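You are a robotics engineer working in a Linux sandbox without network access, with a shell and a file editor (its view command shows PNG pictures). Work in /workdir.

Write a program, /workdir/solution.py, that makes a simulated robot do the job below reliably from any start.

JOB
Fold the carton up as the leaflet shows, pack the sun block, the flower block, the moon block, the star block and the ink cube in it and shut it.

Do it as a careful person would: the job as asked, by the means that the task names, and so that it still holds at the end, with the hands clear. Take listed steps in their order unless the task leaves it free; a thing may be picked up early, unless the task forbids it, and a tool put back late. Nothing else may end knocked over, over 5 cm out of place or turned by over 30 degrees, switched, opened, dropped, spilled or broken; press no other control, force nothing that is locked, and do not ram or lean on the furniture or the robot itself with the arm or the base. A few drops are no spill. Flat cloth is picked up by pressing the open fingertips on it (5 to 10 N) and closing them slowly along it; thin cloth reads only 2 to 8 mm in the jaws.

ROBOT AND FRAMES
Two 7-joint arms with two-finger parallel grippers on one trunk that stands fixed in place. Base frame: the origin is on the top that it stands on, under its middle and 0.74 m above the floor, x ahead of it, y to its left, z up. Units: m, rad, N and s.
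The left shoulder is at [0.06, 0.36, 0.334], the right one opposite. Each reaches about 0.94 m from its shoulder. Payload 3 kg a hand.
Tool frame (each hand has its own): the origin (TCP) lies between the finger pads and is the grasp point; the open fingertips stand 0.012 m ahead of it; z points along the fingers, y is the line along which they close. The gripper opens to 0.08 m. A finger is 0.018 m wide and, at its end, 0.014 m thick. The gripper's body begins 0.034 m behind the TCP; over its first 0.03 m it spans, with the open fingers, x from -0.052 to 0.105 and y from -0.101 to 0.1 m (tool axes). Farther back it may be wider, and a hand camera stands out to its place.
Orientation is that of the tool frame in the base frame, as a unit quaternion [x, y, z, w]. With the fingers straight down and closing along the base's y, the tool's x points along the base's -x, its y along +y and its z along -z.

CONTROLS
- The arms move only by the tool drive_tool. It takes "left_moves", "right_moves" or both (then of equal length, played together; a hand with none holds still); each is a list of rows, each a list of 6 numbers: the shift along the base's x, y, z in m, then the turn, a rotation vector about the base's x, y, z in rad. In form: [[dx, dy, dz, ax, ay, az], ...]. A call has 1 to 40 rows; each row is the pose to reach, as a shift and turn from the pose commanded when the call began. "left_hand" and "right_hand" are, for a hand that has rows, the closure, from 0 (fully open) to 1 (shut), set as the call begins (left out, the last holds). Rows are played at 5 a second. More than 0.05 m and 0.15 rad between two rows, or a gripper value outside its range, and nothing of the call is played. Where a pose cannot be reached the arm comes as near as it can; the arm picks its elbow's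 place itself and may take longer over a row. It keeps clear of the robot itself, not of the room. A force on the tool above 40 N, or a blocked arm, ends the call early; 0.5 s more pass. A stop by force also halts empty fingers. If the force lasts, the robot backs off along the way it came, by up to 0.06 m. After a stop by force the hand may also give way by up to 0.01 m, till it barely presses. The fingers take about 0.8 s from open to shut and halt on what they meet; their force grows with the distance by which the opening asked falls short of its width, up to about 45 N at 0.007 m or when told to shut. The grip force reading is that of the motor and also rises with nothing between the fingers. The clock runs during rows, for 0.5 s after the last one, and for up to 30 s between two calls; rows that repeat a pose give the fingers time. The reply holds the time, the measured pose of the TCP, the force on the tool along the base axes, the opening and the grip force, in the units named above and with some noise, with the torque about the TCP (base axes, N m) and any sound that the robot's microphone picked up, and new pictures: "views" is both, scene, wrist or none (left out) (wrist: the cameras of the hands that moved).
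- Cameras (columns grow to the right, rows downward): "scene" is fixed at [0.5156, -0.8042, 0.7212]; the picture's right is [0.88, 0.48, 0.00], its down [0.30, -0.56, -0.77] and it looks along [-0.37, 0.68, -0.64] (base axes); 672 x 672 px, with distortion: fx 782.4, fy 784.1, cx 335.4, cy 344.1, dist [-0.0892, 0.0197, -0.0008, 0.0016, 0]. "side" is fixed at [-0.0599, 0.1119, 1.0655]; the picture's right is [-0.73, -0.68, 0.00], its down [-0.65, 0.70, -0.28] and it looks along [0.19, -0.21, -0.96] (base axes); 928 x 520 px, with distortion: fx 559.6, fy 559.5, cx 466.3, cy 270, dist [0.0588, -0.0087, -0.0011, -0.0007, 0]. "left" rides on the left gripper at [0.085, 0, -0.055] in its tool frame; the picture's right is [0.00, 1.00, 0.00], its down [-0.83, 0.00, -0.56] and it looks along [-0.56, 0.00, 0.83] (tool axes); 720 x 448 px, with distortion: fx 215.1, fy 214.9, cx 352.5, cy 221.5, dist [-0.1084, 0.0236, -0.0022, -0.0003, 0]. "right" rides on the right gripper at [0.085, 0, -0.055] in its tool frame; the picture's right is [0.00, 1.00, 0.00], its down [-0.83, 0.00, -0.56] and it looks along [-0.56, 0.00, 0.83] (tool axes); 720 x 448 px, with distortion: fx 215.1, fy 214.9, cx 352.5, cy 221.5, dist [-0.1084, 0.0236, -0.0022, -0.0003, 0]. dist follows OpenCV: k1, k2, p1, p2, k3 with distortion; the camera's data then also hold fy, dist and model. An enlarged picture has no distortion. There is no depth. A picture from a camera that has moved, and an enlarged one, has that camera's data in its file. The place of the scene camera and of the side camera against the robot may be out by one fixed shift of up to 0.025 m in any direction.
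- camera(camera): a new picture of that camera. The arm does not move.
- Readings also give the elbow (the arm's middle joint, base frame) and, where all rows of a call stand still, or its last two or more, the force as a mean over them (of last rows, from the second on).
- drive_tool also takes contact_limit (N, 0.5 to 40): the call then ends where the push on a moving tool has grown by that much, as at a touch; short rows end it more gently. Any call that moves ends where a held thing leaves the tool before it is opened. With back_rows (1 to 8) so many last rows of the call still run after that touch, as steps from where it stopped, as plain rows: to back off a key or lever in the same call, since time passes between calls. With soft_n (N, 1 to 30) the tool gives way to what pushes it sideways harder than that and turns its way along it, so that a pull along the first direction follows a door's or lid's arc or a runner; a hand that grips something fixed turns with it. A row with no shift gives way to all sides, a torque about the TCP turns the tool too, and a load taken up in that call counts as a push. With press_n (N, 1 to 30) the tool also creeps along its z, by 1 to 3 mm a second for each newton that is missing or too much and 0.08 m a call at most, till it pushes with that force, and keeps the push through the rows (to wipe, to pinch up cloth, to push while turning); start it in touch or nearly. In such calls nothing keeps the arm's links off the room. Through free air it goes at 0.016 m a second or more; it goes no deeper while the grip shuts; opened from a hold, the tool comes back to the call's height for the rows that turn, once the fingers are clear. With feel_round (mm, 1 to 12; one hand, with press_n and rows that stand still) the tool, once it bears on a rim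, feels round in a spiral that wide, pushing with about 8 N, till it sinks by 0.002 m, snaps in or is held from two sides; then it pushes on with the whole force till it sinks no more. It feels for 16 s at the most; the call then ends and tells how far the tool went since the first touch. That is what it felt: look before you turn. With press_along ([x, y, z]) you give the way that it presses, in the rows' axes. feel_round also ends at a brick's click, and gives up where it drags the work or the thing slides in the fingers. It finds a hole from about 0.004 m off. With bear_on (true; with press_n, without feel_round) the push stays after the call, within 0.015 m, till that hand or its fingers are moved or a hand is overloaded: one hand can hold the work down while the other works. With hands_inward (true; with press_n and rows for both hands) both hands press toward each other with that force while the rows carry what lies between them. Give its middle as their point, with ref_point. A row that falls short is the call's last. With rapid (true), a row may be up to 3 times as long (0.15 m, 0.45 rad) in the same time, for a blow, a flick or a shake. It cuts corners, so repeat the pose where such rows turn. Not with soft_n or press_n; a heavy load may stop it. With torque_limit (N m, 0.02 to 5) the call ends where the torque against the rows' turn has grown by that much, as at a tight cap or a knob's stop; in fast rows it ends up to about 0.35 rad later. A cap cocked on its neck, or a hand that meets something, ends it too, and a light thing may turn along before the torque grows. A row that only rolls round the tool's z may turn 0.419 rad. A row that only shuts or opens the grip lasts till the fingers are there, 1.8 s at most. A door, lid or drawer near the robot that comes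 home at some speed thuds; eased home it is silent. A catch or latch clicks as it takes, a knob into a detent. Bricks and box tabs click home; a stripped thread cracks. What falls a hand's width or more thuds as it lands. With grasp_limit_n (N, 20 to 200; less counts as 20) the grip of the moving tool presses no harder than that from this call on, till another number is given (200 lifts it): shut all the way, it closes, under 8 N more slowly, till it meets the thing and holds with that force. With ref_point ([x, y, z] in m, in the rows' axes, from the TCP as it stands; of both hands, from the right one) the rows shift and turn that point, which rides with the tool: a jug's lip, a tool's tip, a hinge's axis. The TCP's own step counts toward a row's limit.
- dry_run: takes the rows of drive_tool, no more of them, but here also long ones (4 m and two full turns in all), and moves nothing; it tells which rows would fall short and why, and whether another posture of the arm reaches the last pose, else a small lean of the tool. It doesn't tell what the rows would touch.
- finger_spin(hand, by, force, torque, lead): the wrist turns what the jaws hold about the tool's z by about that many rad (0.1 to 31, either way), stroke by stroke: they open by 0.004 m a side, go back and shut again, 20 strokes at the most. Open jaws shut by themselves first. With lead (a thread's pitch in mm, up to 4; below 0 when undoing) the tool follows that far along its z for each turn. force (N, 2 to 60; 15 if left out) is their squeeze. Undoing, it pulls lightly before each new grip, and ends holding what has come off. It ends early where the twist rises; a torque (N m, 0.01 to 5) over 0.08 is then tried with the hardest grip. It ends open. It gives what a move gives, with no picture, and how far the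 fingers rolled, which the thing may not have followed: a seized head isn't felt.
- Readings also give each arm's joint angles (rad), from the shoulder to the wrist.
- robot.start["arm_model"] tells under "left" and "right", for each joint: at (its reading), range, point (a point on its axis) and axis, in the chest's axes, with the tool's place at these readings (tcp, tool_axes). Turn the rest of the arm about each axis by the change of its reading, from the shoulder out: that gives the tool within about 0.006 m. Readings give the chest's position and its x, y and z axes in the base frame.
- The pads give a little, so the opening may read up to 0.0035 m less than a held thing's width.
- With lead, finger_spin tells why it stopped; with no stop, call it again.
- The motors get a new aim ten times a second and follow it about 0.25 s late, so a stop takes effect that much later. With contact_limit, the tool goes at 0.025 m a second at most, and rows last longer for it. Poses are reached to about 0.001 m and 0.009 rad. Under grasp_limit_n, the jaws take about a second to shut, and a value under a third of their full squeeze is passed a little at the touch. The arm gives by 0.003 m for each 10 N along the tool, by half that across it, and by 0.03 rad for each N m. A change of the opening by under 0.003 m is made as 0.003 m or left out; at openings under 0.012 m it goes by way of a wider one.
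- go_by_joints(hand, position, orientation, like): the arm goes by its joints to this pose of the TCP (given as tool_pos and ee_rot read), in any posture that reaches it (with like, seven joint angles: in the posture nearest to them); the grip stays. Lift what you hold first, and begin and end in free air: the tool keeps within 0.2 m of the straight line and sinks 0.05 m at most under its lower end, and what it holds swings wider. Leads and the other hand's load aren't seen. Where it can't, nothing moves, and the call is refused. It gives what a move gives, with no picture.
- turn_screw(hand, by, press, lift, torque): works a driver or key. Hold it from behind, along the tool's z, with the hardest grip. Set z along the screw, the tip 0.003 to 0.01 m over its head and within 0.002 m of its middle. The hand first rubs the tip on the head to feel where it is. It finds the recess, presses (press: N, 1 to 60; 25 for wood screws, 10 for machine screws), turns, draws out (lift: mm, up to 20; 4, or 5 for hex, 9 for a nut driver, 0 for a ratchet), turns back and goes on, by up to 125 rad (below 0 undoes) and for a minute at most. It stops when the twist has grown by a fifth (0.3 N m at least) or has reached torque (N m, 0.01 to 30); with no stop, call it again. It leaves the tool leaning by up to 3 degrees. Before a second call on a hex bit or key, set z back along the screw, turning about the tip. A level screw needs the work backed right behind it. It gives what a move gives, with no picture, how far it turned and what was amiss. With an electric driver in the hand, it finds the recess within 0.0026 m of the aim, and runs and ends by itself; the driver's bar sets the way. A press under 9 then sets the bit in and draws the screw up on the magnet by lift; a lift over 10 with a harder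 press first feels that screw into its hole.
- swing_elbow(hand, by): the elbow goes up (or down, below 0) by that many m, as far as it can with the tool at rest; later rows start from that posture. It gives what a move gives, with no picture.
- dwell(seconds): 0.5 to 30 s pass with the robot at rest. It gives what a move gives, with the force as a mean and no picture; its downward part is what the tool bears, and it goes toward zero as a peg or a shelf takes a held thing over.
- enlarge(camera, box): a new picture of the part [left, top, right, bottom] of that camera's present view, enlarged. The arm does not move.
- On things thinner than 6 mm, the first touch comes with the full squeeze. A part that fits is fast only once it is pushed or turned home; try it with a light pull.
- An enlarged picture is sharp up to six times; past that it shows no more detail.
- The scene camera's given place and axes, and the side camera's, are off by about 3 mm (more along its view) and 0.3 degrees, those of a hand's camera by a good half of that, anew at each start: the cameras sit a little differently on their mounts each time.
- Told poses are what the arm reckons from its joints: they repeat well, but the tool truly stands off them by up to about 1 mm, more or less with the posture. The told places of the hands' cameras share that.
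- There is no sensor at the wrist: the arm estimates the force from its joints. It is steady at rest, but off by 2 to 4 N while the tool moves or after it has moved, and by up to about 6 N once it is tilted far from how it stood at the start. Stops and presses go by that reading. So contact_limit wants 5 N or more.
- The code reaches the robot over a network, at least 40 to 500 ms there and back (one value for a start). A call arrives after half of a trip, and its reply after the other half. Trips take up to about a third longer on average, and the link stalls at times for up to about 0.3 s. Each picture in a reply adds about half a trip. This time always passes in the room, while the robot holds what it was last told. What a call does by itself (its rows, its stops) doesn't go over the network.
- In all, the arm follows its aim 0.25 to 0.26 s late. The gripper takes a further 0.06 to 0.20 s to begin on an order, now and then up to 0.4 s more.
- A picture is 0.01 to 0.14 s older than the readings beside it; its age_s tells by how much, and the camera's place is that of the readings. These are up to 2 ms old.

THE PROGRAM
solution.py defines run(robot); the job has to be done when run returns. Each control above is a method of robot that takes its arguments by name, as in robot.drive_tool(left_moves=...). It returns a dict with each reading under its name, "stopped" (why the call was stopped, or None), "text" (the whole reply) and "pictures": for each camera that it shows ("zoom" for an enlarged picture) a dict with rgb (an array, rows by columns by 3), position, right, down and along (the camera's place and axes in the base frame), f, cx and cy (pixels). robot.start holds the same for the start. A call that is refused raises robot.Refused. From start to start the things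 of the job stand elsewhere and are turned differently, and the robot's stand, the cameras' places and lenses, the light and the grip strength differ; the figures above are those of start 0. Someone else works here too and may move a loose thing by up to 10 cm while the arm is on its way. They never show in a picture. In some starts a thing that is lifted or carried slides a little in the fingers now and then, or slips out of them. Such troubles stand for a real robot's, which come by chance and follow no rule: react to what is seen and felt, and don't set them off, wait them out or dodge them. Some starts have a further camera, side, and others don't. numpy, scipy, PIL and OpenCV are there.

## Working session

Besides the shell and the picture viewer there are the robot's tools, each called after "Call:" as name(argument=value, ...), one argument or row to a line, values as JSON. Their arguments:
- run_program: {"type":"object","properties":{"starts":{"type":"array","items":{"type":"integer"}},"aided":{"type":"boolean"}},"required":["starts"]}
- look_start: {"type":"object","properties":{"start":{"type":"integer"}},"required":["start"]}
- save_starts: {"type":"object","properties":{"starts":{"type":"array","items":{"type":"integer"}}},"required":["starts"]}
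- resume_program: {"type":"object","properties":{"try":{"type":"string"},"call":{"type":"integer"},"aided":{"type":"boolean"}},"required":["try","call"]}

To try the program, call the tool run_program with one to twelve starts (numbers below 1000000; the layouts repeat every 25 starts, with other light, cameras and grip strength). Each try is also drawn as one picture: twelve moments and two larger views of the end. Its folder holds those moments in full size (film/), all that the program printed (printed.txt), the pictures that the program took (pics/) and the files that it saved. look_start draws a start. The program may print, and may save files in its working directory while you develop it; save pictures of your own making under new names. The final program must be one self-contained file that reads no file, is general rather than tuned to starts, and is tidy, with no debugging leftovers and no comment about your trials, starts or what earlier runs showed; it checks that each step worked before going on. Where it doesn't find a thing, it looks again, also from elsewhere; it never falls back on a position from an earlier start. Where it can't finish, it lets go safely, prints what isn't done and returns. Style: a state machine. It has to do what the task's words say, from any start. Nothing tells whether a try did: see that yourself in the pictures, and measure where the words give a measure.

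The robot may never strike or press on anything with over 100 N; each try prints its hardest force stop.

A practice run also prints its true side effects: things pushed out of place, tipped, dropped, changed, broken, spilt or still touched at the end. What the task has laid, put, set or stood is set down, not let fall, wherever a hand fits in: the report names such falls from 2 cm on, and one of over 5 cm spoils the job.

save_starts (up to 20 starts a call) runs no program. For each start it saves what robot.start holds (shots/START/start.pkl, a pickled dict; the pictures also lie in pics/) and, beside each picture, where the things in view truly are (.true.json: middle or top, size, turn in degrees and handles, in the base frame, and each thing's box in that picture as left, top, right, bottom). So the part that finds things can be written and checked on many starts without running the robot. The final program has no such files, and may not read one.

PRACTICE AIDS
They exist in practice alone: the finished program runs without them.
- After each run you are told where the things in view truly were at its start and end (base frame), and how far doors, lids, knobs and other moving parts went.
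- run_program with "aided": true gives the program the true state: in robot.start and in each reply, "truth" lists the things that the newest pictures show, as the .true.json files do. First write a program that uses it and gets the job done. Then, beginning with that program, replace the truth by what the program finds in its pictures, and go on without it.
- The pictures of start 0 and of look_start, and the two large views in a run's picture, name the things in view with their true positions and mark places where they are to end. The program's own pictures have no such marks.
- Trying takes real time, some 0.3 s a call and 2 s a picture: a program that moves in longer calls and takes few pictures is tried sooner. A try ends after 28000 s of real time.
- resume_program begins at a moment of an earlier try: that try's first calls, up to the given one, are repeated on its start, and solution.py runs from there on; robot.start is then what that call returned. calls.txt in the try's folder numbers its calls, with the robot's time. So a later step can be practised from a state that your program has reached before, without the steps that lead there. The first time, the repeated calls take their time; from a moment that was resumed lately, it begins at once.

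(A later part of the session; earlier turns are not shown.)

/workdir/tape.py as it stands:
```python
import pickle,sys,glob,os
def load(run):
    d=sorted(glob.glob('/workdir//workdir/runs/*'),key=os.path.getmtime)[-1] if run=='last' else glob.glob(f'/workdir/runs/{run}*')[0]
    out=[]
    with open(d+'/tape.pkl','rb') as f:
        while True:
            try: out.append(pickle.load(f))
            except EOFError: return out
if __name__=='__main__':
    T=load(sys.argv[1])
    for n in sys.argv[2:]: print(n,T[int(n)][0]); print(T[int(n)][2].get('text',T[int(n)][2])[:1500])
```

```bash
cd /workdir; cat src/b_view.py src/c_model.py
```

```text
# ---------------------------------------------------------------- pictures

class View:
    """A picture and the camera that took it."""

    FINGERTIPS = 0.27   # slope, in the camera's axes, below which the hand is in the picture

    def __init__(self, picture, flip=np.eye(3), shift=np.zeros(3)):
        self.rgb = picture["rgb"]
        self.focal = np.array([picture["f"], picture.get("fy", picture["f"])])
        self.centre = np.array([picture["cx"], picture["cy"]]) - 0.5
        self.distortion = picture.get("dist", np.zeros(5))
        self.axes = flip @ np.array([picture[key] for key in ("right", "down", "along")]).T
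        self.position = flip @ picture["position"] * 1000 + self.axes @ shift

    def project(self, points):
        """Pixels of points; those behind the camera or far to its side land outside the picture."""
        seen = (np.asarray(points, float) - self.position) @ self.axes
        depth = np.maximum(seen[..., 2], 0.35 * np.hypot(seen[..., 0], seen[..., 1]) + 1e-6)
        x, y = seen[..., 0] / depth, seen[..., 1] / depth
        k1, k2, p1, p2, k3 = self.distortion
        r2 = x * x + y * y
        gain = 1 + r2 * (k1 + r2 * (k2 + r2 * k3))
        bent = np.stack([x * gain + 2 * p1 * x * y + p2 * (r2 + 2 * x * x),
                         y * gain + 2 * p2 * x * y + p1 * (r2 + 2 * y * y)], -1)
        return bent * self.focal + self.centre


def mount_error(view, pose, opening):
    """How far a hand's camera sits from its told place, in its own axes, judged by the dark finger pads in its picture."""
    width, tip, heel = 9.2, 8.9, -5.7
    rim = np.array([(width, z, 1, 0) for z in np.linspace(heel + 1, tip - 1, 10)]
                   + [(y, z, 0, np.sign(z)) for y in np.linspace(2, width - 1, 6) for z in (tip, heel)])
    inside, outside = (np.array([[9.3, side * (opening / 2 + y), z] for side in (1, -1) for y, z in rim[:, :2] + by * rim[:, 2:]])
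                       @ pose.axes.T + pose.position for by in (-0.6, 0.6))
    light = blurred(np.log(view.rgb.mean(2) + 4), 0.7)

    def contrast(shift):
        dark, bright = (sampled(light, view.project(points - view.axes @ shift)) for points in (inside, outside))
        return np.clip(bright - dark, -0.1, 0.8).sum()

    tries = np.mgrid[-5:6, -5:6, -6:7:2].reshape(3, -1).T
    return climbed(contrast, max(tries, key=contrast), np.diag([0.5, 0.5, 1.0]), 3)


# Points on the edges of a thing, in its own axes. `along` runs along the edge, with the yellower side on its right.
# The columns of `weights` tell how much a point counts as a step in yellowness, as any edge, and as cut flutes.
Marks = namedtuple("Marks", "points along weights")


def marks_along(corners, weights, spacing=5.0):
    points, along = [], []
    for start, end in zip(np.array(corners[:-1], float), np.array(corners[1:], float)):
        count = max(1, round(np.linalg.norm(end - start) / spacing))
        points += [start + (end - start) * (index + 0.5) / count for index in range(count)]
        along += [(end - start) / np.linalg.norm(end - start)] * count
    return Marks(np.array(points), np.array(along), np.tile(weights, (len(points), 1)))


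def blurred(image, sigma):
    return cv2.GaussianBlur(image, (0, 0), sigma)


def disc(size):
    return cv2.getStructuringElement(cv2.MORPH_ELLIPSE, (size, size))


def sampled(image, pixels):
    """The values of an image between its pixels; beyond its rim they are those of the rim."""
    pixels = np.clip(pixels, 0, np.array(image.shape[1::-1]) - 1.001)
    (column, row), (x, y) = pixels.astype(int).T, (pixels % 1).T.reshape(2, -1, *[1] * (image.ndim - 2))
    return ((1 - y) * ((1 - x) * image[row, column] + x * image[row, column + 1])
            + y * ((1 - x) * image[row + 1, column] + x * image[row + 1, column + 1]))


def climbed(score, values, steps, halvings=2):
    """Goes uphill by the given steps, and then by smaller ones."""
    values = np.array(values, float)
    best = score(values)
    for size in 0.5 ** np.arange(halvings + 1):
        moved = True
        while moved:
            moved = False
            for step in np.r_[steps, -steps] * size:
                new = score(values + step)
                if new > best:
                    values, best, moved = values + step, new, True
    return values


class Plan:
    """A picture redrawn as from straight above, with a pixel to the mm at some height, and the edges in it.

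    Card is told from the table by its yellowness, log(green / blue), which shadows and the light's colour hardly change.
    """

    def __init__(self, view, around, height=0.0, contrast=1.0):
        self.eye, self.height, self.corner = view.position, height, np.zeros(2)
        bounds = self.pixels(around)
        self.corner = np.floor(bounds.min(0))
        columns, rows = np.ceil(bounds.max(0) - self.corner).astype(int)
        x, y = np.meshgrid(np.arange(columns) + self.corner[0], np.arange(rows) + self.corner[1])
        source = view.project(np.dstack([x, y, np.full_like(x, height)])).astype(np.float32)
        self.colour = np.log(cv2.remap(view.rgb.astype(np.float32), source, None, cv2.INTER_LINEAR) + 4)
        limit = np.minimum(view.rgb.shape[1::-1], [np.inf, view.centre[1] + view.FINGERTIPS * view.focal[1]]) - 1
        self.seen = cv2.erode(((source > 0) & (source < limit)).all(2).astype(np.uint8), disc(9), borderValue=0)
        self.yellow = self.colour[..., 1] - self.colour[..., 2]
        self.light = self.colour.mean(2)
        self.edges = self._edges(contrast)

    def _edges(self, contrast):
        def slopes(image):
            return np.array([cv2.Sobel(image, -1, 1, 0), cv2.Sobel(image, -1, 0, 1)]) / 8

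        # A step in yellowness counts less again if it is far greater than the one sought.
        step = slopes(blurred(self.yellow, 1.2)) / (0.012 * contrast)
        step /= np.hypot(np.hypot(*step), 1) * (1 + (np.hypot(*step) / 4) ** 2)
        edge = slopes(blurred(self.light, 0.8)) / (0.03 * contrast)
        x, y = edge / np.hypot(np.hypot(*edge), 1)

        # Flutes are the only edges whose brightness changes along them as well as across.
        dx, dy = slopes(self.light)
        xx, xy, yy = (blurred(product, 1.3) for product in (dx * dx, dx * dy, dy * dy))
        weaker, stronger = ((xx + yy + sign * np.hypot(xx - yy, 2 * xy)) / 2 for sign in (-1, 1))
        flutes = np.sqrt(np.maximum(weaker - 0.03 * stronger, 0))
        flutes = flutes / (flutes + 0.08)
        return np.dstack([*step, x * x - y * y, 2 * x * y, 3 * (flutes - blurred(flutes, 6))]) * self.seen[..., None]

    def _scale(self, points):
        return (self.eye[2] - self.height) / np.maximum(self.eye[2] - points[..., 2:], 20)

    def pixels(self, points):
        return self.eye[:2] + (points[..., :2] - self.eye[:2]) * self._scale(points) - self.corner

    def _probes(self, marks, place):
        """Where marks fall in the plan, and the pattern of edges that each stands for."""
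        points = place.point(marks.points)
        pixels = self.pixels(points)
        along = (self.pixels(points + marks.along @ place.axes.T) - pixels) / self._scale(points)
        length = np.linalg.norm(along, axis=1) + 1e-6
        x, y = along[:, 1] / length, -along[:, 0] / length
        step, edge, dark = marks.weights.T * np.minimum(length, 1)
        pattern = np.c_[step * x, step * y, edge * (x * x - y * y), edge * 2 * x * y, dark]
        return pixels.astype(np.float32), pattern.astype(np.float32), self._scale(points)

    def support(self, marks, place):
        """How well the picture bears out each mark, and how well it would at best."""
        pixels, pattern, _ = self._probes(marks, place)
        found = sampled(self.edges, pixels)
        return (found * pattern).sum(1), np.linalg.norm(pattern, axis=1) * sampled(self.seen, pixels)

    def score(self, marks, place):
        found, best = self.support(marks, place)
        return found.sum() - 0.1 * best.sum()

    def quality(self, marks, place):
        found, best = self.support(marks, place)
        return found.sum() / max(best.sum(), 0.6 * np.linalg.norm(marks.weights, axis=1).sum())

    def search(self, marks, guess, reach, swing, step=4.0):
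        """The place that suits the marks best within `reach` (one value, or x and y) and `swing` degrees of a guess."""
        few = Marks(*(part[::1 + len(marks.points) // 160] for part in marks))
        coarse = np.pad(blurred(self.edges, 0.55 * step), ((1, 1), (1, 1), (0, 0)))
        rows, columns = coarse.shape[:2]
        shifts = [np.arange(-(span // step), span // step + 1, dtype=np.float32) * step for span in np.broadcast_to(reach, 2)]
        lever = np.linalg.norm(few.points[:, :2], axis=1).mean()
        tried = []
        for yaw in guess.yaw + np.linspace(-swing, swing, 1 + 2 * int(np.radians(swing) * lever / step + 1)):
            pixels, pattern, scale = self._probes(few, guess._replace(yaw=yaw))
            column, row = (np.clip(pixels[:, [axis]] + scale * shifts[axis] + 1.5, 0, size - 1).astype(np.int32)
                           for axis, size in enumerate((columns, rows)))
            found = coarse.reshape(rows * columns, -1).take(row[:, :, None] * columns + column[:, None, :], axis=0)
            scores = (found.reshape(len(pixels), -1, found.shape[-1]) @ pattern[:, :, None]).sum(0).reshape(found.shape[1:3])
            j, i = np.unravel_index(scores.argmax(), scores.shape)
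            tried.append((scores.max(), Place(guess.x + shifts[0][i], guess.y + shifts[1][j], yaw)))
        return max((self.refine(marks, place, step / 2) for _, place in sorted(tried)[-5:]), key=lambda place: self.score(marks, place))

    def refine(self, marks, place, step=1.0):
        lever = np.radians(np.linalg.norm(marks.points[:, :2], axis=1).mean())
        return Place(*climbed(lambda values: self.score(marks, Place(*values)), place, np.diag([step, step, step / lever])))


# ---------------------------------------------------------------- the things

CARD = 3.0
SIDE_HINGE, FRONT_HINGE, BACK_HINGE, WING_HINGE = 81.8, 72.4, 71.5, 78.0
WALL, FRONT_LENGTH, LID, WING = 48.5, 103.6, 133.5, 40.0
NEAR, FAR = 1, -1
FRONT, BACK = -1, 1
SIDE_NAME = {NEAR: "near side", FAR: "far side"}
TRAY = (310.0, 75.0, 10.0)
LEAFLET_WIDTH, LEAFLET_SLOPE, LEAFLET_LEAN = 420.0, 306.0, 30.0
SHUT_FINGERS = np.array([[x * width, y * depth, TIP - height] for x in (1, -1) for y in (1, -1) for height, width, depth in
                         ((0.5, 9.3, 13), (16, 9.5, 14), (21, 10, 18), (26, 10.3, 22), (31, 10.7, 25.5))])

SIDES = ("near side", "far side")
WINGS = ("near wing", "far wing")
EARS = {FRONT: {FAR: "far front ear", NEAR: "near front ear"}, BACK: {FAR: "far back ear", NEAR: "near back ear"}}
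RIM = {"front wall": 89, "wall top": 86, "inner wall": 94, "near side": 89, "far side": 89,
       "near front ear": 90, "far front ear": 90}    # the folds that are fast once the tabs have clicked

Panel = namedtuple("Panel", "parent outward outline")   # the outline begins on the panel's hinge


def panels():
    """The panels of the flat blank, each after the one that it hangs on."""
    def across(parent, start, end, first, last=None):
        last = last or first
        return Panel(parent, (0, np.sign(end - start)), [(-first, start), (first, start), (last, end), (-last, end)])

    lid = BACK_HINGE + 48.9
    found = {"base": across(None, -FRONT_HINGE, BACK_HINGE, SIDE_HINGE),
             "front wall": across("base", -FRONT_HINGE, -120.9, 83),
             "wall top": across("front wall", -120.9, -127.7, 78.5),
             "inner wall": across("wall top", -127.7, -FRONT_HINGE - FRONT_LENGTH, 77),
             "back wall": across("base", BACK_HINGE, lid, 81.7),
             "lid": across("back wall", lid, lid + LID, WING_HINGE),
             "flap": across("lid", lid + LID, 294, 72, 62)}
    for side, word in ((NEAR, "near"), (FAR, "far")):
        found[f"{word} side"] = Panel("base", (side, 0), [
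            (side * u, v) for u, v in ((SIDE_HINGE, -68.5), (SIDE_HINGE, 68.5), (SIDE_HINGE + WALL, 68.5), (SIDE_HINGE + WALL, -68.5))])
        for end, name, tip in ((-1, "front", 128), (1, "back", 125)):
            found[f"{word} {name} ear"] = Panel(f"{word} side", (0, end), [
                (side * u, end * v) for u, v in ((84.7, 68.5), (128.7, 68.5), (128.7, tip - 20), (118.7, tip), (84.7, tip))])
        found[f"{word} wing"] = Panel("lid", (side, 0), [
            (side * (WING_HINGE + height), lid + v) for v, height in
            ((7, 0), (8, 6), (13, 15), (23, 24), (38, 33), (52, WING), (110, WING), (126, 0))])
    return found


class Carton:
    """The carton's place, the angle of each of its folds, and the edges that a camera sees of it."""

    PANELS = panels()
    HINGES = list(PANELS)[1:]
    ORIGIN = np.array([-140, -190])     # of the map of the flat blank

    def __init__(self):
        self.place = None
        self.angle = dict.fromkeys(self.HINGES, 0.0)
        self.latched = False
        self.map = np.full((2 * 500, 2 * 280), -1, np.int16)
        rims = []
        for index, panel in enumerate(self.PANELS.values()):
            corners = np.array(panel.outline, np.float32)
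            cv2.fillPoly(self.map, [np.round(2 * (corners - self.ORIGIN)).astype(np.int32)], index)
            corners = np.c_[corners, np.zeros(len(corners))][::int(np.sign(cv2.contourArea(corners, True)))]
            rims.append(marks_along([*corners, corners[0]], index, 4))
        self.points, self.along, owner = map(np.concatenate, zip(*rims))
        self.owner = owner[:, 0]
        self.outward = np.cross(self.along, UP)
        self.beyond = self._panel_at(self.points + self.outward)
        self.opposite = self._panel_at(self.points + 4 * self.outward)
        self.gap = (self.beyond < 0) & (self.opposite >= 0)

    def _panel_at(self, points):
        column, row = np.moveaxis(np.clip(2 * (points[..., :2] - self.ORIGIN) + 0.5, 0, [559, 999]).astype(int), -1, 0)
        return self.map[row, column]

    def _frames(self, angle):
        """The axes and origins that take each panel from the flat blank to where it is folded."""
        frames = {None: (np.eye(3), UP * CARD / 2)}
        for name, panel in self.PANELS.items():
            axes, origin = frames[panel.parent]
            fold = turn((panel.outward[1], -panel.outward[0], 0), angle.get(name, 0.0))
            pivot = np.array([*panel.outline[0], 0])
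            frames[name] = axes @ fold, origin + axes @ (pivot - fold @ pivot)
        return map(np.array, zip(*list(frames.values())[1:]))

    def marks(self, eye, angle, only=None):
        """The edges (of some panels only) seen from a point in the carton's axes, if the folds stand at these angles."""
        axes, origins = self._frames(angle)
        points, along, outward = (np.einsum("nij,nj->ni", axes[self.owner], part) for part in (self.points, self.along, self.outward))
        points += origins[self.owner]
        faces = axes[self.owner, :, 2]
        sight = (eye - points) / np.linalg.norm(eye - points, axis=1, keepdims=True)
        facing = (faces * sight).sum(1)
        inner, free = np.sign(facing), self.beyond < 0
        bend = np.arccos(np.clip((faces * axes[self.beyond, :, 2]).sum(1), -1, 1)) * ~free
        crease = ~free & (bend < 0.7) & (facing > 0)
        gap = self.gap & ((faces * axes[self.opposite, :, 2]).sum(1) > 0.95)
        cut = np.clip(1.6 * (outward * sight).sum(1) - 0.3, 0, 1) * (free & ~gap)
        fluted = np.abs(self.along[:, 1]) > 0.3

        level = np.clip(3 * faces[:, 2] - 1.5, 0, 1)
        flutes = cut * fluted
        step = level * ((free & ~gap) - flutes - 0.3 * crease)
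        edge = np.minimum(3 * np.abs(facing), 1) * np.where(free, (1 - level + gap) * (0.8 - 0.8 * flutes), 0.3 * np.minimum(bend, 1))
        weights = np.c_[step, np.maximum(edge, 0.7 * (cut - flutes)), 1.5 * flutes]
        outset = -2.2 * crease - inner * CARD / 2 * np.tan(np.minimum(bend, 1.8) / 2)
        points += outset[:, None] * outward + (CARD / 2 * inner * (flutes < 0.4))[:, None] * faces

        # A mark is hidden where the line of sight to it passes through another panel.
        near = (points + sight - origins[:, None]) @ axes
        far = (eye - origins[:, None]) @ axes
        share = near[..., 2:] / (near[..., 2:] - far[..., 2:])
        others = np.where(np.arange(len(axes))[:, None] == self.owner, -2, np.arange(len(axes))[:, None])
        hidden = (self._panel_at(near + share * (far - near)) == others) & (share[..., 0] > 0) & (share[..., 0] < 1)
        shown = ~hidden.any(0) & (np.abs(weights).sum(1) > 0.05)
        shown &= np.array([only is None or name in only for name in self.PANELS])[self.owner]
        return Marks(points[shown], along[shown], weights[shown])

    def find(self, plan, hinges=(), reach=110, swing=20):
        """Fits the place and the named folds to a plan, and returns the quality of the fit.

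        The fine place rests on the firm panels alone, since the others spring back by unknown angles.
        """
        def marks(only=None, **changed):
            return self.marks(self.place.local(plan.eye), self.angle | changed, only)

        def score(name, angle):
            return plan.score(marks(**{name: angle}), self.place) - 0.02 * abs(angle - expected[name])

        expected, firm = dict(self.angle), ["base"]
        for name in self.HINGES:
            if name in RIM and self.latched or self.PANELS[name].parent in firm and abs(expected[name]) < 5 and name not in hinges:
                firm.append(name)
        self.place = plan.search(marks(), self.place, reach, swing)
        self.place = plan.search(marks(firm), self.place, 6, 2, 2.0)
        if "inner wall" in hinges:
            self.angle = max((self.angle | {"front wall": wall, "wall top": bend, "inner wall": bend}
                              for wall in range(0, 100, 5) for bend in range(0, 91, 15)),
                             key=lambda angle: plan.score(marks(**angle), self.place))
        for name in sorted(hinges, key=self.HINGES.index):
            step = 1.0 if name in ("back wall", "lid") else 2.5
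            best = max(np.arange(0, 125, step), key=lambda angle: score(name, angle))
            self.angle[name] = climbed(lambda values: score(name, values[0]), [best], np.array([[step / 2]]), 1)[0]
        return plan.quality(marks(), self.place)

    def latch(self):
        self.latched = True
        self.angle.update(RIM)

    def flap_crease(self):
        back, lid = self.angle["back wall"], self.angle["back wall"] + self.angle["lid"]
        return np.array([0, BACK_HINGE + WALL * cos(back) + LID * cos(lid), 1.5 + WALL * sin(back) + LID * sin(lid)])


def block_of(place, u, v, z):
    """The corners of a cuboid of a thing, given by the ranges of its three axes."""
    return place.point([[a, b, c] for a in u for b in v for c in z])


def outline(length, width, height, weights, spacing=5.0):
    return marks_along([(u * length / 2, v * width / 2, height) for u, v in ((1, 1), (-1, 1), (-1, -1), (1, -1), (1, 1))], weights, spacing)


TRAY_MARKS = outline(*TRAY, (1, 0, 0))
LEAFLET_MARKS = marks_along([(up * sin(LEAFLET_LEAN), side * LEAFLET_WIDTH / 2, up * cos(LEAFLET_LEAN))
                             for up, side in ((200, 1), (0, 1), (0, -1), (200, -1))], (1, 0.3, 0))


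BLOCKS = ("sun block", "flower block", "moon block", "star block", "ink cube")
BLOCK, BLOCK_TOP = 30.0, 23.5


def icon(name, yaw):
    """The picture on top of a block, 1 where it is printed, with a pixel to the mm."""
    size = 41 if name == "ink cube" else 29
    y, x = (np.mgrid[:3 * size, :3 * size] + 0.5) / 3 - size / 2
    radius, angle = np.hypot(x, y), np.degrees(np.arctan2(y, x)) - yaw

    def folded(count):
        part = wrapped(angle, 360 / count)
        return radius * cos(part), np.abs(radius * sin(part))

    along, across = folded({"sun block": 10, "moon block": 1, "ink cube": 4}.get(name, 5))
    printed = {"sun block": (radius < 5.5) | (np.abs(along - 9.4) < 2.2) & (across < 0.9),
               "flower block": (np.hypot(along - 6.7, across) < 4.3) & (radius > 3.3) | (radius < 2.2),
               "moon block": (radius < 11) & (np.hypot(along - 5.2, across) > 9.3),
               "star block": across < (11.7 - along) * 0.35,
               "ink cube": along < 15.5}[name]
    return blurred(cv2.resize(printed.astype(np.float32), (size, size), interpolation=cv2.INTER_AREA), 0.7)


def find_blocks(plan):
    """The blocks that stand upright in a plan, by name."""
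    matches = []
    red = cv2.morphologyEx(plan.colour[..., 0] - plan.colour[..., 1] - plan.yellow, cv2.MORPH_CLOSE, disc(11))
    for name, period in zip(BLOCKS, (36, 72, 360, 72, 90)):
        image = red if name == "ink cube" else -plan.light - plan.yellow
        window = disc(len(icon(name, 0))).astype(np.float32)
        window /= window.sum()
        spread = np.sqrt(np.maximum(cv2.filter2D(image ** 2, -1, window) - cv2.filter2D(image, -1, window) ** 2, 0.18 ** 2))
        match = np.zeros_like(image)
        for yaw in np.arange(0, period, 9):
            pattern = icon(name, yaw) - (icon(name, yaw) * window).sum()
            match = np.maximum(match, cv2.filter2D(image, -1, pattern * window) / np.sqrt((pattern ** 2 * window).sum()) / spread)
        _, best, _, spot = cv2.minMaxLoc(match * plan.seen)
        matches.append((best, name, Place(*(spot + plan.corner), 0)))
    found = {}
    for best, name, spot in sorted(matches, reverse=True):
        if best > 0.8 and not any(spot.near(other, 20, 181) for other in found.values()):
            rim = outline(BLOCK, BLOCK, plan.height, (0.7 if name == "ink cube" else -0.3, 1, 0), 3)
            found[name] = plan.search(rim, spot, 1, 45, 1.0)
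    return found


def room_to_grip(place, others):
    """The least gap between other blocks and a block with open fingers at its two sides."""
    gaps = [100.0]
    for other in others:
        u, v, _ = np.abs(place.local([other.x, other.y, 0]))
        half = BLOCK / 2 * (abs(sin(other.yaw - place.yaw)) + abs(cos(other.yaw - place.yaw)))
        gaps.append(max(u - BLOCK / 2, v - 38) - half)
    return min(gaps)


def turned_for_grip(block, others):
    """The block's place with the one of its four yaws that suits the right hand best.

    Far from the robot the fingers rather close across the tray, which keeps the hand's body off what stands behind it.
    """
    best = 270 if block.x < 210 else 180
    turns = [block._replace(yaw=azimuth + wrapped(block.yaw - azimuth, 90)) for azimuth in (180, 270)]
    return max(turns, key=lambda place: min(room_to_grip(place, others), 2) - abs(place.yaw - best) / 45)
```

```bash
cd /workdir; ./sm 083 | cut -c1-220 | head -80; cat sm lg jq mk mx fk | head -120
```

```text
== 083_start200 07:47-08:04 410 calls; surve1 leafl2 tray2 blank3 sides2 ears5 front2 wings3 back3 flap2 pack6 shut2 back2 tray2 leafl2 
== 083_start202 07:47-08:05 438 calls; surve1 leafl2 tray2 blank4 sides3 ears5 front2 wings3 back3 flap2 pack6 shut2 back2 tray2 leafl2 
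#66 TROUBLE fold_sides: stopped in row 5 (right hand): the force on the tool passed its limit at 40 N (the readings are from after
== 083_start204 07:48-08:03 443 calls; surve1 leafl2 tray2 blank2 sides2 ears5 front2 wings3 back3 flap2 pack9 
#278 TROUBLE pack: a pose was out of reach
#297 TROUBLE pack: a pose was out of reach
#316 TROUBLE pack: a pose was out of reach
#335 TROUBLE pack: a pose was out of reach
#354 TROUBLE pack: a pose was out of reach
== 083_start205 07:48-08:06 476 calls; surve1 leafl2 tray2 blank6 sides4 ears5 front2 wings3 back3 flap2 pack6 shut2 back2 tray2 leafl2 
#90 TROUBLE fold_sides: stopped in row 5 (right hand): the force on the tool passed its limit at 40 N (the readings are from after
#103 TROUBLE fold_sides: it found no way there; nothing moved
== 083_start206 07:47-08:05 429 calls; surve1 leafl2 tray2 blank3 sides2 ears5 front3 wings3 back3 flap2 pack6 shut2 back2 tray2 leafl2 
#147 TROUBLE fold_ears: stopped in row 4 (right hand): the arm was blocked (arm near the robot's body); the commanded pose is now 
== 083_start209 07:47-08:03 403 calls; surve1 leafl2 tray2 blank2 sides2 ears5 front2 wings3 back3 flap2 pack6 shut2 back2 tray2 leafl2 
== 083_start210 07:47-08:06 448 calls; surve1 leafl2 tray2 blank7 sides2 ears5 front2 wings3 back3 flap2 pack6 shut2 back2 tray2 leafl2 
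== 083_start211 07:48-08:05 418 calls; surve1 leafl2 tray2 blank2 sides2 ears5 front3 wings3 back3 flap2 pack6 shut2 back2 tray2 leafl2 
== 083_start212 07:48-08:07 451 calls; surve1 leafl2 tray2 blank2 sides5 ears5 front2 wings3 back3 flap2 pack6 shut2 back2 tray2 leafl2 
#48 TROUBLE fold_sides: stopped in row 5 (right hand): the force on the tool passed its limit at 40 N (the readings are from after
#64 TROUBLE fold_sides: stopped in row 5 (right hand): the force on the tool passed its limit at 40 N (the readings are from after
#80 TROUBLE fold_sides: stopped in row 5 (left hand): the force on the tool passed its limit at 40 N (the readings are from after 
#185 TROUBLE fold_ears: stopped in row 4 (right hand): the arm was blocked (arm near the robot's body); the commanded pose is now 
== 083_start213 07:47-08:03 384 calls; surve1 leafl2 tray2 blank5 sides2 ears5 front6 
#163 TROUBLE fold_ears: stopped in row 4 (right hand): the arm was blocked (arm near the robot's body); the commanded pose is now 
#375 too often fold_front
== 083_start218 07:47-08:03 411 calls; surve1 leafl2 tray2 blank3 sides2 ears5 front2 wings3 back3 flap2 pack12 
#326 TROUBLE pack: what was held slipped from the fingers
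#337 TROUBLE pack: it found no way there; nothing moved
#347 TROUBLE pack: it found no way there; nothing moved
#357 TROUBLE pack: it found no way there; nothing moved
#367 TROUBLE pack: it found no way there; nothing moved
== 083_start223 07:47-08:03 422 calls; surve1 leafl2 tray2 blank4 sides2 ears5 front2 wings3 back3 flap2 pack6 shut2 back2 tray2 leafl2 
#157 TROUBLE fold_ears: stopped in row 4 (right hand): the arm was blocked (arm near the robot's body); the commanded pose is now 
#!/bin/bash
# sm RUN : troubles and the last state of each try
for f in /workdir/runs/$1*; do echo "== $(basename $f) $(date -r $f/solution.py +%H:%M)-$(date -r $f/log.txt +%H:%M) $(grep -c '^#' $f/log.txt) calls; $(grep '^STATE' $f/log.txt | cut -d' ' -f2 | uniq -c | awk '{printf "%s%s ",substr($2,index($2,"_")+1,5),$1}')"
awk '/^#/{n=$1} /TROUBLE|too often|Error|heard: [^c]/{print n,$0}' $f/log.txt | cut -c1-130 | head -${2:-5}; done
#!/bin/bash
# lg RUN [all] : states, truths and troubles of a run
f=$(ls -d /workdir/runs/$1*|tail -1); echo $f
if grep -q '=== live' $f/log.txt; then sed -n '/=== live/,$p' $f/log.txt; else cat $f/log.txt; fi | if [ -n "$2" ]; then sed -n "/^#$2 /,/^#$3 /p"; else awk '/^#/{n=$1; if($0~/STOP|REFUSED|reach|heard/)print; next} /^STATE/{if($2!=s)print n,$0; s=$2; next} {print n,$0}'; fi | grep -v "^#[0-9]*  *[~^]*$\|^#[0-9]*     " | cut -c1-220
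#!/usr/bin/env python3
"jq RUN FROM TO hand : joints and elbow"
import sys,numpy as np
from tape import load
T=load(sys.argv[1]); h=sys.argv[4]
for i in range(int(sys.argv[2]),int(sys.argv[3])+1):
    n,kw,r=T[i]
    if h+'_elbow' in r and (h+'_moves' in kw or kw.get('hand')==h): print(i,n[:5],np.round(np.array(r[h+'_tool_pos'])*1000).astype(int).tolist(),np.round(r[h+'_joint angles'],2).tolist(),np.round(np.array(r[h+'_elbow'])*1000).astype(int).tolist())
#!/bin/bash
# mk [run call] : practice build
cd /workdir
if [ -n "$1" ]; then R="('$(ls -d /workdir/runs/$1*)/tape.pkl',$2)"; else R=None; fi
(cat src/a_base.py src/b_view.py src/c_model.py src/c2_eyes.py src/d_steps.py src/e_job.py; echo "_RESUME=$R"; cat src/z_dev.py) > solution.py
python3 -m py_compile solution.py && echo ok $R
#!/bin/bash
# mx RUN CALL FILE : practice build that replays a tape and then runs experiment(job) of FILE
cd /workdir; ./mk $1 $2 >/dev/null
cat $3 >> solution.py
cat >> solution.py <<'F'
class _Live(BaseException): pass
def _inner(robot):
    job=Job(robot); call=Arms._call
    def guard(self,control,**k):
        if robot._n>=len(robot._old)-1 and Arms._call is guard: Arms._call=call; raise _Live
        return call(self,control,**k)
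    Arms._call=guard
    try:
        state='survey'
        while state:
            try: state=getattr(job,state)()
            except Trouble: job.arms.back_off()
    except _Live: experiment(job)
F
python3 -m py_compile solution.py && echo ok
#!/bin/bash
cd /workdir; ./mk >/dev/null && python3 dev/fake2.py "$@"
```

```bash
cd /workdir; ./lg 083_start204 262 298 | cut -c1-260 | head -60; ./jq 083_start204 262 280 right; python3 tape.py 083_start204 274 | head -20
```

```text
/workdir/runs/083_start204
#262 drive r=366,-252,126 F=0,-1,-0 op=56
#263 drive r=362,-237,180 F=-0,0,-0 op=56
STATE fold_flap
#264 go_by r=312,-93,273 F=0,-2,-1 op=56
#265 enlar
  see [286.2 -49.5 195.4] q=0.63 fw=89 wt=86 iw=94 bw=34 f=63 ns=89 nfe=90 nbe=90 nw=91 fs=89 ffe=90 fbe=85 fw=96 | err [5.2 1.5 0.4] f:68
STATE pack
#266 drive r=298,-92,183 F=1,-1,-0 op=56
#267 enlar
  see [277.2 -43.2 195.1] q=0.59 fw=89 wt=86 iw=94 bw=34 f=63 ns=89 nfe=90 nbe=90 nw=91 fs=89 ffe=90 fbe=85 fw=96 | err [-3.8  7.8  0.1] f:68
  packed
#268 go_by r=200,170,200 F=1,-3,1 op=56
#269 enlar
#270 drive r=59,216,85 F=-2,-2,-0 op=48 right hand out of reach, approached as far as the arm can: row 7 (row 7: the arm would meet the robot's body; short by 0.003 m and 0.0 rad)
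#271 swing r=60,216,85 F=-1,-2,-1 op=48 right hand out of reach, approached as far as the arm can: row 1
#272 drive r=60,216,85 F=-1,-2,-1 op=48
#273 enlar
   sun block [ 58.5 221.5 272.4] err [-0.5  9.5  2.4]
#274 drive r=60,216,85 F=-1,-2,-1 op=48 right hand out of reach, approached as far as the arm can: row 1 (row 1: the arm would meet the robot's body; short by 0.018 m and 0.017 rad)
#275 swing r=60,216,85 F=-1,-2,-1 op=48 right hand out of reach, approached as far as the arm can: row 1
#276 drive r=60,216,85 F=-1,-2,-1 op=48 right hand out of reach, approached as far as the arm can: row 1 (row 1: the arm would meet the robot's body; short by 0.02 m and 0.017 rad)
#277 swing r=60,216,85 F=-1,-2,-1 op=48 right hand out of reach, approached as far as the arm can: row 1
#278 drive r=60,216,85 F=-1,-2,-1 op=48 right hand out of reach, approached as far as the arm can: row 1 (row 1: the arm would meet the robot's body; short by 0.02 m and 0.017 rad)
TROUBLE pack: a pose was out of reach
#279 drive r=59,215,84 F=-1,-2,0 op=68
#280 drive r=59,206,128 F=-0,-1,0 op=68
#281 drive r=59,206,161 F=0,-2,0 op=68 right hand out of reach, approached as far as the arm can: row 2 (row 2: the arm would meet the other arm; short by 0.039 m and 0.0 rad)
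#282 swing r=59,206,162 F=0,-2,0 op=68 right hand out of reach, approached as far as the arm can: row 1
#283 drive r=59,206,161 F=0,-2,0 op=68 right hand out of reach, approached as far as the arm can: row 1 (row 1: the arm would meet the other arm; short by 0.039 m and 0.0 rad)
#284 swing r=59,206,161 F=0,-3,0 op=68 right hand out of reach, approached as far as the arm can: row 1
#285 drive r=59,206,161 F=0,-2,0 op=68 right hand out of reach, approached as far as the arm can: row 1 (row 1: the arm would meet the other arm; short by 0.039 m and 0.0 rad)
#286 go_by r=350,-481,330 F=0,-1,-0 op=68
STATE pack
#287 go_by r=305,-87,272 F=-1,-3,0 op=68
#288 enlar
  see [286.2 -49.5 195.3] q=0.65 fw=89 wt=86 iw=94 bw=34 f=63 ns=89 nfe=90 nbe=90 nw=91 fs=89 ffe=90 fbe=85 fw=96 | err [5.2 1.5 0.3] f:68
#289 drive r=298,-93,183 F=1,-3,-0 op=68
#290 enlar
  see [277.  -43.5 195. ] q=0.60 fw=89 wt=86 iw=94 bw=34 f=63 ns=89 nfe=90 nbe=90 nw=91 fs=89 ffe=90 fbe=85 fw=96 | err [-4.   7.5 -0. ] f:68
  packed
#291 go_by r=200,170,200 F=0,-1,0 op=68
#292 enlar
#293 drive r=65,215,89 F=1,-2,0 op=48 right hand out of reach, approached as far as the arm can: row 7 (row 7: the arm would meet the robot's body; short by 0.011 m and 0.017 rad)
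#294 swing r=66,215,90 F=0,-0,-2 op=48 right hand out of reach, approached as far as the arm can: row 1
#295 drive r=65,215,90 F=0,-0,-2 op=48 right hand out of reach, approached as far as the arm can: row 1 (row 1: the arm would meet the robot's body; short by 0.011 m and 0.017 rad)
#296 swing r=65,215,89 F=0,-0,-2 op=48 right hand out of reach, approached as far as the arm can: row 1
#297 drive r=65,215,89 F=0,-0,-2 op=48 right hand out of reach, approached as far as the arm can: row 1 (row 1: the arm would meet the robot's body; short by 0.011 m and 0.017 rad)
TROUBLE pack: a pose was out of reach
#298 drive r=65,215,89 F=0,-0,-2 op=68
262 drive [366, -252, 126] [1.0, -0.2, -0.66, 2.88, -0.78, 0.6, 0.79] [103, -387, 657]
263 drive [362, -237, 180] [1.01, -0.41, -0.58, 2.86, -0.7, 0.83, 0.75] [65, -437, 651]
264 go_by [312, -93, 273] [0.79, -0.48, 0.02, 2.72, 0.01, 0.91, 0.54] [7, -411, 652]
266 drive [298, -92, 183] [1.04, -0.31, -0.22, 2.84, -0.13, 0.61, -0.91] [66, -386, 660]
268 go_by [200, 170, 200] [0.26, 0.38, 1.08, 2.19, -0.45, 0.83, 0.06] [188, -251, 614]
270 drive [59, 216, 85] [0.82, 0.6, 0.68, 2.19, -0.92, 0.41, 0.65] [180, -156, 559]
271 swing [60, 216, 85] [1.49, 0.45, 0.07, 2.26, -0.1, 0.23, 0.08] [71, -149, 583]
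272 drive [60, 216, 85] [1.49, 0.45, 0.06, 2.26, -0.11, 0.23, 0.08] [71, -149, 583]
274 drive [60, 216, 85] [1.49, 0.45, 0.06, 2.26, -0.11, 0.23, 0.08] [71, -149, 583]
275 swing [60, 216, 85] [1.49, 0.45, 0.06, 2.26, -0.11, 0.23, 0.08] [71, -149, 583]
276 drive [60, 216, 85] [1.49, 0.45, 0.06, 2.26, -0.11, 0.23, 0.08] [71, -149, 583]
277 swing [60, 216, 85] [1.49, 0.45, 0.06, 2.26, -0.11, 0.23, 0.08] [71, -149, 583]
278 drive [60, 216, 85] [1.49, 0.45, 0.06, 2.26, -0.11, 0.23, 0.08] [71, -149, 583]
279 drive [59, 215, 84] [1.5, 0.45, 0.06, 2.26, -0.11, 0.23, 0.08] [71, -149, 583]
280 drive [59, 206, 128] [1.47, 0.32, 0.09, 2.31, -0.09, 0.31, 0.07] [70, -182, 607]
274 drive_tool
t: 661.0
left_tool_pos: [0.0201, 0.6803, 0.3599]
left_ee_rot: [-0.705, 0.709, -0.001, 0.002]
left_wrist_force: [2.1, 0.0, -1.5]
left_ft_torque: [-0.02, 0.27, -0.03]
left_opening: 0.016
left_grasp_force: 0.0
left_joint angles: [-1.719, -0.749, 0.019, 2.67, 0.017, 1.218, -0.145]
left_elbow: [0.0841, 0.2069, 0.622]
right_tool_pos: [0.0597, 0.2155, 0.0847]
right_ee_rot: [0.705, -0.702, -0.072, -0.073]
right_wrist_force: [-0.6, -2.3, -1.2]
right_ft_torque: [0.41, -0.05, 0.04]
right_opening: 0.0481
right_grasp_force: 0.0
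right_joint angles: [1.494, 0.449, 0.065, 2.258, -0.108, 0.23, 0.079]
right_elbow: [0.071, -0.149, 0.5831]
right hand out of reach, approached as far as the arm can: row 1 (row 1: the arm would meet the robot's body; short by 0.018 m and 0.017 rad)
right joints allow a turn about the tool's z of: [0.0, 0.0]
```

```bash
cd /workdir; ./lg 083_start218 315 350 | cut -c1-260 | head -70; ./jq 083_start218 315 338 right
```

```text
/workdir/runs/083_start218
#315 drive r=306,-49,75 F=-1,-2,2 op=38
#316 swing r=306,-49,75 F=0,-1,1 op=38 right hand out of reach, approached as far as the arm can: row 1
STATE pack
#317 drive r=290,-98,183 F=-0,-1,3 op=38
#318 enlar
  see [278.5 -54.2 195.5] q=0.68 fw=89 wt=86 iw=94 bw=26 f=66 ns=89 nfe=90 nbe=91 nw=89 fs=89 ffe=90 fbe=84 fw=96 | err [-1.5 -1.2 -0.5] 
  packed moon[ -27.   -1. -180.] sun [ -26.  -34. -180.] flow[  29.  -35. -180.]
#319 go_by r=200,170,200 F=-1,0,3 op=38
#320 enlar
#321 drive r=299,212,83 F=-2,1,4 op=48
#322 enlar
   star block [303.9 211.1 181.4] err [-0.1 -0.9  1.4]
#323 drive r=301,211,48 F=-2,-1,4 op=48
#324 drive r=301,211,24 F=-2,1,3 op=48
#325 drive r=301,211,24 F=-2,2,2 op=29
#326 drive r=224,38,77 F=-0,1,3 op=0 STOP stopped in row 18 (right hand): the held thing left the tool; the commanded pose is now the measured one
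TROUBLE pack: what was held slipped from the fingers
#327 drive r=224,38,76 F=-0,1,3 op=20
#328 drive r=226,29,121 F=-1,-1,4 op=20
#329 drive r=226,30,200 F=-0,0,2 op=20
#330 go_by r=350,-480,330 F=-1,-1,4 op=20
STATE pack
#331 go_by r=306,-98,273 F=0,-1,3 op=20
#332 enlar
  see [279.8 -53.8 195.8] q=0.67 fw=89 wt=86 iw=94 bw=26 f=66 ns=89 nfe=90 nbe=91 nw=89 fs=89 ffe=90 fbe=84 fw=96 | err [-0.2 -0.8 -0.2] 
#333 drive r=292,-97,182 F=-2,-2,3 op=20
#334 enlar
  see [278.5 -54.5 195.5] q=0.67 fw=89 wt=86 iw=94 bw=26 f=66 ns=89 nfe=90 nbe=91 nw=89 fs=89 ffe=90 fbe=84 fw=96 | err [-1.5 -1.5 -0.5] 
  packed moon[ -26.   -2. -180.] flow[  29.  -35. -180.] sun [ -26.  -34. -180.]
#335 go_by r=200,170,200 F=-0,-1,2 op=20
#336 enlar
#337 REFUSED it found no way there; nothing moved
TROUBLE pack: it found no way there; nothing moved
#338 drive r=200,170,200 F=-0,-1,2 op=40
#339 drive r=200,170,245 F=-1,0,1 op=40
#340 go_by r=350,-480,330 F=-1,0,4 op=40
STATE pack
#341 go_by r=306,-99,273 F=-2,-2,2 op=40
#342 enlar
  see [279.2 -53.2 195.8] q=0.66 fw=89 wt=86 iw=94 bw=26 f=66 ns=89 nfe=90 nbe=91 nw=89 fs=89 ffe=90 fbe=84 fw=96 | err [-0.8 -0.2 -0.2] 
#343 drive r=291,-96,183 F=1,0,3 op=40
#344 enlar
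  see [278.5 -54.2 195.5] q=0.66 fw=89 wt=86 iw=94 bw=26 f=66 ns=89 nfe=90 nbe=91 nw=89 fs=89 ffe=90 fbe=84 fw=96 | err [-1.5 -1.2 -0.5] 
  packed moon[ -26.   -3. -181.] sun [ -26.  -32. -179.] flow[  29.  -35. -180.]
#345 go_by r=200,170,200 F=-0,-1,3 op=40
#346 enlar
#347 REFUSED it found no way there; nothing moved
TROUBLE pack: it found no way there; nothing moved
#348 drive r=200,170,200 F=-0,-1,3 op=60
#349 drive r=200,170,245 F=0,1,2 op=60
#350 go_by r=350,-480,330 F=-1,0,4 op=60
315 drive [306, -49, 75] [-0.39, 0.44, 0.98, 2.71, -0.93, 0.2, -0.39] [248, -363, 601]
316 swing [306, -49, 75] [-0.05, 0.26, 0.83, 2.79, -0.06, 0.08, -1.03] [198, -306, 625]
317 drive [290, -98, 183] [-0.05, -0.56, 1.03, 2.83, 0.72, 0.76, -1.5] [-66, -283, 625]
319 go_by [200, 170, 200] [0.25, 0.37, 1.08, 2.19, -0.46, 0.82, 0.06] [188, -252, 614]
321 drive [299, 212, 83] [0.8, 0.62, 0.42, 1.95, -0.74, 0.66, 1.75] [207, -162, 548]
323 drive [301, 211, 48] [0.82, 0.69, 0.38, 1.93, -0.79, 0.6, 1.75] [216, -149, 529]
324 drive [301, 211, 24] [0.84, 0.74, 0.34, 1.91, -0.82, 0.57, 1.78] [220, -140, 515]
325 drive [301, 211, 24] [0.84, 0.74, 0.34, 1.91, -0.82, 0.57, 1.78] [219, -140, 515]
326 drive [224, 38, 77] [0.04, 0.44, 0.88, 2.62, -1.0, 0.19, -0.01] [239, -288, 597]
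327 drive [224, 38, 76] [0.04, 0.44, 0.88, 2.62, -1.0, 0.2, -0.01] [240, -288, 597]
328 drive [226, 29, 121] [-0.35, 0.38, 1.29, 2.7, -0.77, 0.28, -0.2] [216, -332, 619]
329 drive [226, 30, 200] [-0.83, 0.55, 1.85, 2.69, -0.73, 0.58, -0.21] [216, -415, 615]
330 go_by [350, -480, 330] [-0.38, -0.76, -0.01, 2.76, -0.0, 1.14, -0.21] [-87, -301, 620]
331 go_by [306, -98, 273] [0.79, -0.51, 0.03, 2.74, 0.01, 0.91, 0.54] [0, -417, 650]
333 drive [292, -97, 182] [1.06, -0.33, -0.23, 2.86, -0.14, 0.61, -0.9] [63, -393, 659]
335 go_by [200, 170, 200] [0.25, 0.38, 1.08, 2.19, -0.46, 0.82, 0.06] [189, -251, 614]
338 drive [200, 170, 200] [0.25, 0.38, 1.08, 2.19, -0.46, 0.82, 0.06] [189, -251, 614]
```

```bash
cd /workdir; cat tape.py; cat dev/fake2.py | head -120; grep -h "see \[" runs/083_start204/log.txt | cut -c1-40,100-220 | head -40
```

```text
import pickle,sys,glob,os
def load(run):
    d=sorted(glob.glob('/workdir//workdir/runs/*'),key=os.path.getmtime)[-1] if run=='last' else glob.glob(f'/workdir/runs/{run}*')[0]
    out=[]
    with open(d+'/tape.pkl','rb') as f:
        while True:
            try: out.append(pickle.load(f))
            except EOFError: return out
if __name__=='__main__':
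    T=load(sys.argv[1])
    for n in sys.argv[2:]: print(n,T[int(n)][0]); print(T[int(n)][2].get('text',T[int(n)][2])[:1500])
"kinematic stand-in for the robot and the world: checks the clearances of solution.py offline"
import sys,os,json,glob,pickle; sys.path.insert(0,'/workdir'); sys.path.insert(0,'/workdir/dev')
from fake import *
import fake
LIM=float(os.environ.get('LIM',20))/1000
class F2(Fake):
    state=''; board=None; basket=None
    def margins(s,moved):
        c=Fake.margins(s,moved)
        for h in moved:
            del c[h[0]+' leaf']; A=arm(h,s.q[h],s.w[h]); m=A[A[:,4]>=2]
            if s.board and not (s.gripping and h=='left'):
                Q=s.board.local(m[:,:3]*1000)/1000; c[h[0]+' leaf']=(leaf(Q,m[:,3],0,-0.21,0.21)+0.01,'')
            c[h[0]+' flip']=(0.02+(1.3-abs(s.q[h][4]))*0.03,'')
            c[h[0]+' window']=((np.where((m[:,1]-m[:,3]<-0.3)|(m[:,2]-m[:,3]<0.16),0.64,0.77)-m[:,0]-m[:,3]).min(),'')
            if s.basket:
                d=np.maximum(np.abs(m[:,:3]-[0.478,s.basket,0])-[0.11,0.145,0.085],0); c[h[0]+' basket']=((np.linalg.norm(d,axis=1)-m[:,3]).min(),'')
        return c
    def report(s,cs,moved,what):
        bad=[]
        for k in cs[0]:
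            i=int(np.argmin([c[k][0] for c in cs])); d,x=cs[i][k]
            if d<LIM: bad.append(f'{k} {d*1000:.0f}{x}@{i}/{len(cs)}')
        if bad or '-v' in sys.argv: print(s.n,s.state,what,' '.join(f'{h[0]}={np.round(s.tcp(h)[0]*1000).astype(int).tolist()} q={toj("right",s.q[h]).round(1).tolist()}' for h in moved).replace(', ',','),'|','; '.join(bad))
    def solve(s,h,p,R):
        s.line.append((s.n,s.state,h,p,R,s.w[h],False)); return Fake.solve(s,h,p,R)
    def go_by_joints(s,hand,position,orientation,like=None):
        o=Fake.go_by_joints(s,hand,position,orientation,like); s.line.append((s.n,s.state,hand,*s.tcp(hand),s.w[hand],s.q[hand].copy())); return o
    def reply(s,text=''):
        o=Fake.reply(s,text)
        for h in s.q: o[h+'_opening']=max(o[h+'_opening'],0.028 if s.state=='pack' else 0.003)
        o['heard']=''
        return o
def main(start):
    src=open('/workdir/solution.py').read(); os.makedirs('/tmp/fk',exist_ok=True); os.chdir('/tmp/fk'); g={}; exec(compile(src,'solution.py','exec'),g)
    P=g['Place']; T={}
    for f in glob.glob(f'/workdir/shots/{start}/pics/*.true.json'):
        for t in json.load(open(f))['things']: T[t['name']]=t
    o=pickle.load(open(f'/workdir/shots/{start}/start.pkl','rb')); R=F2(o,0); R.gripping=False; R.line=[]
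    g['_T'].update(T)
    class E: pass
    e=E(); e.arms=E(); e.arms.mirrored=mir=abs(T['carton']['yaw'])<90
    W=dict(carton=g['_truth_place'](mir),leaflet=g['_truth'](e,'box folding leaflet'),packed=[]); ink=g['_truth'](e,'ink cube'); W['tray']=ink._replace(yaw=g['wrapped'](ink.yaw,90))
    R.board=W['leaflet']; R.basket=T['blue basket']['centre'][1] if 'blue basket' in T and not mir else None
    def blocks():
        B={n:P(*W['tray'].point((u,0,0))[:2],W['tray'].yaw) for n,u in zip(g['BLOCKS'],np.array((-122,-61,61,122,0))*(-1 if mir else 1))}
        B.update(zip(g['BLOCKS'],W['packed'])); return B
    g['Arms'].picture=lambda *a,**k:None
    class Plan:
        def __init__(s,*a,**k): pass
        def search(s,marks,*a):
            if marks is g['TRAY_MARKS']: return W['tray']
            if marks is g['LEAFLET_MARKS']: return W['leaflet'] or P(0,0,0)
            c=W['carton']; return P(c.x,-c.y,180-c.yaw) if mir else c
        def quality(s,marks,place): return float(place.x!=0)
    def find(self,*a): self.place=W['carton']; return 1
    g['Plan']=Plan; g['find_blocks']=lambda plan:blocks(); g['Carton'].find=find; g['mount_error']=lambda *a:np.zeros(3)
    H=g['Hands']
    def wrap(name,after):
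        f=getattr(H,name)
        def w(self,*a,**k):
            old=R.state; R.state=name; R.gripping=name=='slide_leaflet'; r=f(self,*a,**k); W['carton']=self.carton.place; after(self,self.carton.angle,*a); R.state=old; R.gripping=False; return r
        setattr(H,name,w)
    def setall(A,names,v):
        for n in names: A[n]=v
    def leaflet(s,A,n,goal): W['leaflet']=R.board=goal
    wrap('slide_leaflet',leaflet); wrap('slide_tray',lambda s,A,n,goal,b:W.update(tray=goal)); wrap('drag_blank',lambda s,A,goal:W.update(carton=goal))
    for n in dir(H):
        if n.startswith(('fold_','carry','raise_','roll_')): wrap(n,lambda *a:0)
    wrap('press_front',lambda s,A:setattr(s.arms,'clicks',2))
    wrap('pack',lambda s,A,b,spot:W['packed'].append(P(*W['carton'].point((*spot,0))[:2],W['carton'].yaw))); wrap('shut',lambda s,A:setall(A,['back wall','lid'],90))
    wrap('push_box',lambda *a:0)
    g['print']=lambda *a:print(R.n,*a) if 'TROUBLE' in str(a[0]) or 'often' in str(a[0]) else 0
    g['_inner'](R); pickle.dump(R.line,open('/tmp/fk/line.pkl','wb')); print('end',start,R.n,'calls',round(R.t),'s')
for a in sys.argv[1:]:
    if a[0]!='-': main(int(a))
  see [ 122.6 -156.2  151.5] q=0.00  | e
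  see [ 122.4 -157.2  151.5] q=0.35  | e
  see [ 249.3 -128.   178.3] q=0.38  | e
  see [ 249.6 -127.7  178.3] q=0.39 fs=1
  see [ 251.8 -118.8  180.5] q=0.49 ns=8
  see [ 251.5 -118.8  180.5] q=0.49 ns=8
  see [259.  -40.2 180.2] q=0.50 ns=80 f
  see [255.8 -39.  180.9] q=0.49 ns=74 n
  see [278.2 -11.5 179.9] q=0.48 ns=72 n
  see [277.  -11.  180.2] q=0.51 ns=82 n
  see [277.  -11.  180.2] q=0.50 ns=82 n
  see [ 261.  -113.8  180.2] q=0.58 fw=8 | err [0.  0.2 0.2] 
  see [250.8  55.  180.4] q=0.53 fw=89 w-2 | err [-0.2  1.   0.4] 
  see [255.8  56.8 180. ] q=0.64 fw=89 w=96 | err [-0.2  0.8 -0. ] 
  see [255.8  56.5 179.9] q=0.65 fw=89 w=96 | err [-0.2  0.5 -0.1] 
  see [254.5 -40.2 184.9] q=0.64 fw=89 w=96 | err [-0.5 -0.2 -0.1] 
  see [285.2 -49.5 195.2] q=0.58 fw=89 w=85 fw=96 | err [5.2 1.5 0.2] 
  see [285.2 -49.  195.2] q=0.57 fw=89 w=85 fw=96 | err [5.2 2.  0.2] 
  see [286.2 -49.5 195.4] q=0.63 fw=89 w0 fbe=85 fw=96 | err [5.2 1.5 0.4] f:68
  see [277.2 -43.2 195.1] q=0.59 fw=89 w0 fbe=85 fw=96 | err [-3.8  7.8  0.1] f:68
  see [286.2 -49.5 195.3] q=0.65 fw=89 w0 fbe=85 fw=96 | err [5.2 1.5 0.3] f:68
  see [277.  -43.5 195. ] q=0.60 fw=89 w0 fbe=85 fw=96 | err [-4.   7.5 -0. ] f:68
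  see [286.  -49.8 195.2] q=0.66 fw=89 w0 fbe=85 fw=96 | err [5.  1.2 0.2] f:68
  see [277.5 -42.8 195.1] q=0.57 fw=89 w0 fbe=85 fw=96 | err [-3.5  8.2  0.1] f:68
  see [286.5 -49.5 195.1] q=0.66 fw=89 w0 fbe=85 fw=96 | err [5.5 1.5 0.1] f:68
  see [277.2 -43.2 195.2] q=0.59 fw=89 w0 fbe=85 fw=96 | err [-3.8  7.8  0.2] f:68
  see [286.2 -49.2 195.3] q=0.64 fw=89 w0 fbe=85 fw=96 | err [5.2 1.8 0.3] f:68
  see [277.5 -43.5 195.1] q=0.60 fw=89 w0 fbe=85 fw=96 | err [-3.5  7.5  0.1] f:68
  see [286.5 -49.8 195.1] q=0.66 fw=89 w0 fbe=85 fw=96 | err [5.5 1.2 0.1] f:68
  see [277.5 -43.5 195.2] q=0.60 fw=89 w0 fbe=85 fw=96 | err [-3.5  7.5  0.2] f:68
  see [286.5 -49.5 195.1] q=0.66 fw=89 w0 fbe=85 fw=96 | err [5.5 1.5 0.1] f:68
  see [277.2 -43.5 195.1] q=0.59 fw=89 w0 fbe=85 fw=96 | err [-3.8  7.5  0.1] f:68
  see [286.8 -49.5 195.3] q=0.62 fw=89 w0 fbe=85 fw=96 | err [5.8 1.5 0.3] f:68
  see [277.2 -43.2 195.1] q=0.60 fw=89 w0 fbe=85 fw=96 | err [-3.8  7.8  0.1] f:68
  see [286.2 -49.5 195.2] q=0.65 fw=89 w0 fbe=85 fw=96 | err [5.2 1.5 0.2] f:68
  see [277.2 -43.5 195. ] q=0.60 fw=89 w0 fbe=85 fw=96 | err [-3.8  7.5 -0. ] f:68
```

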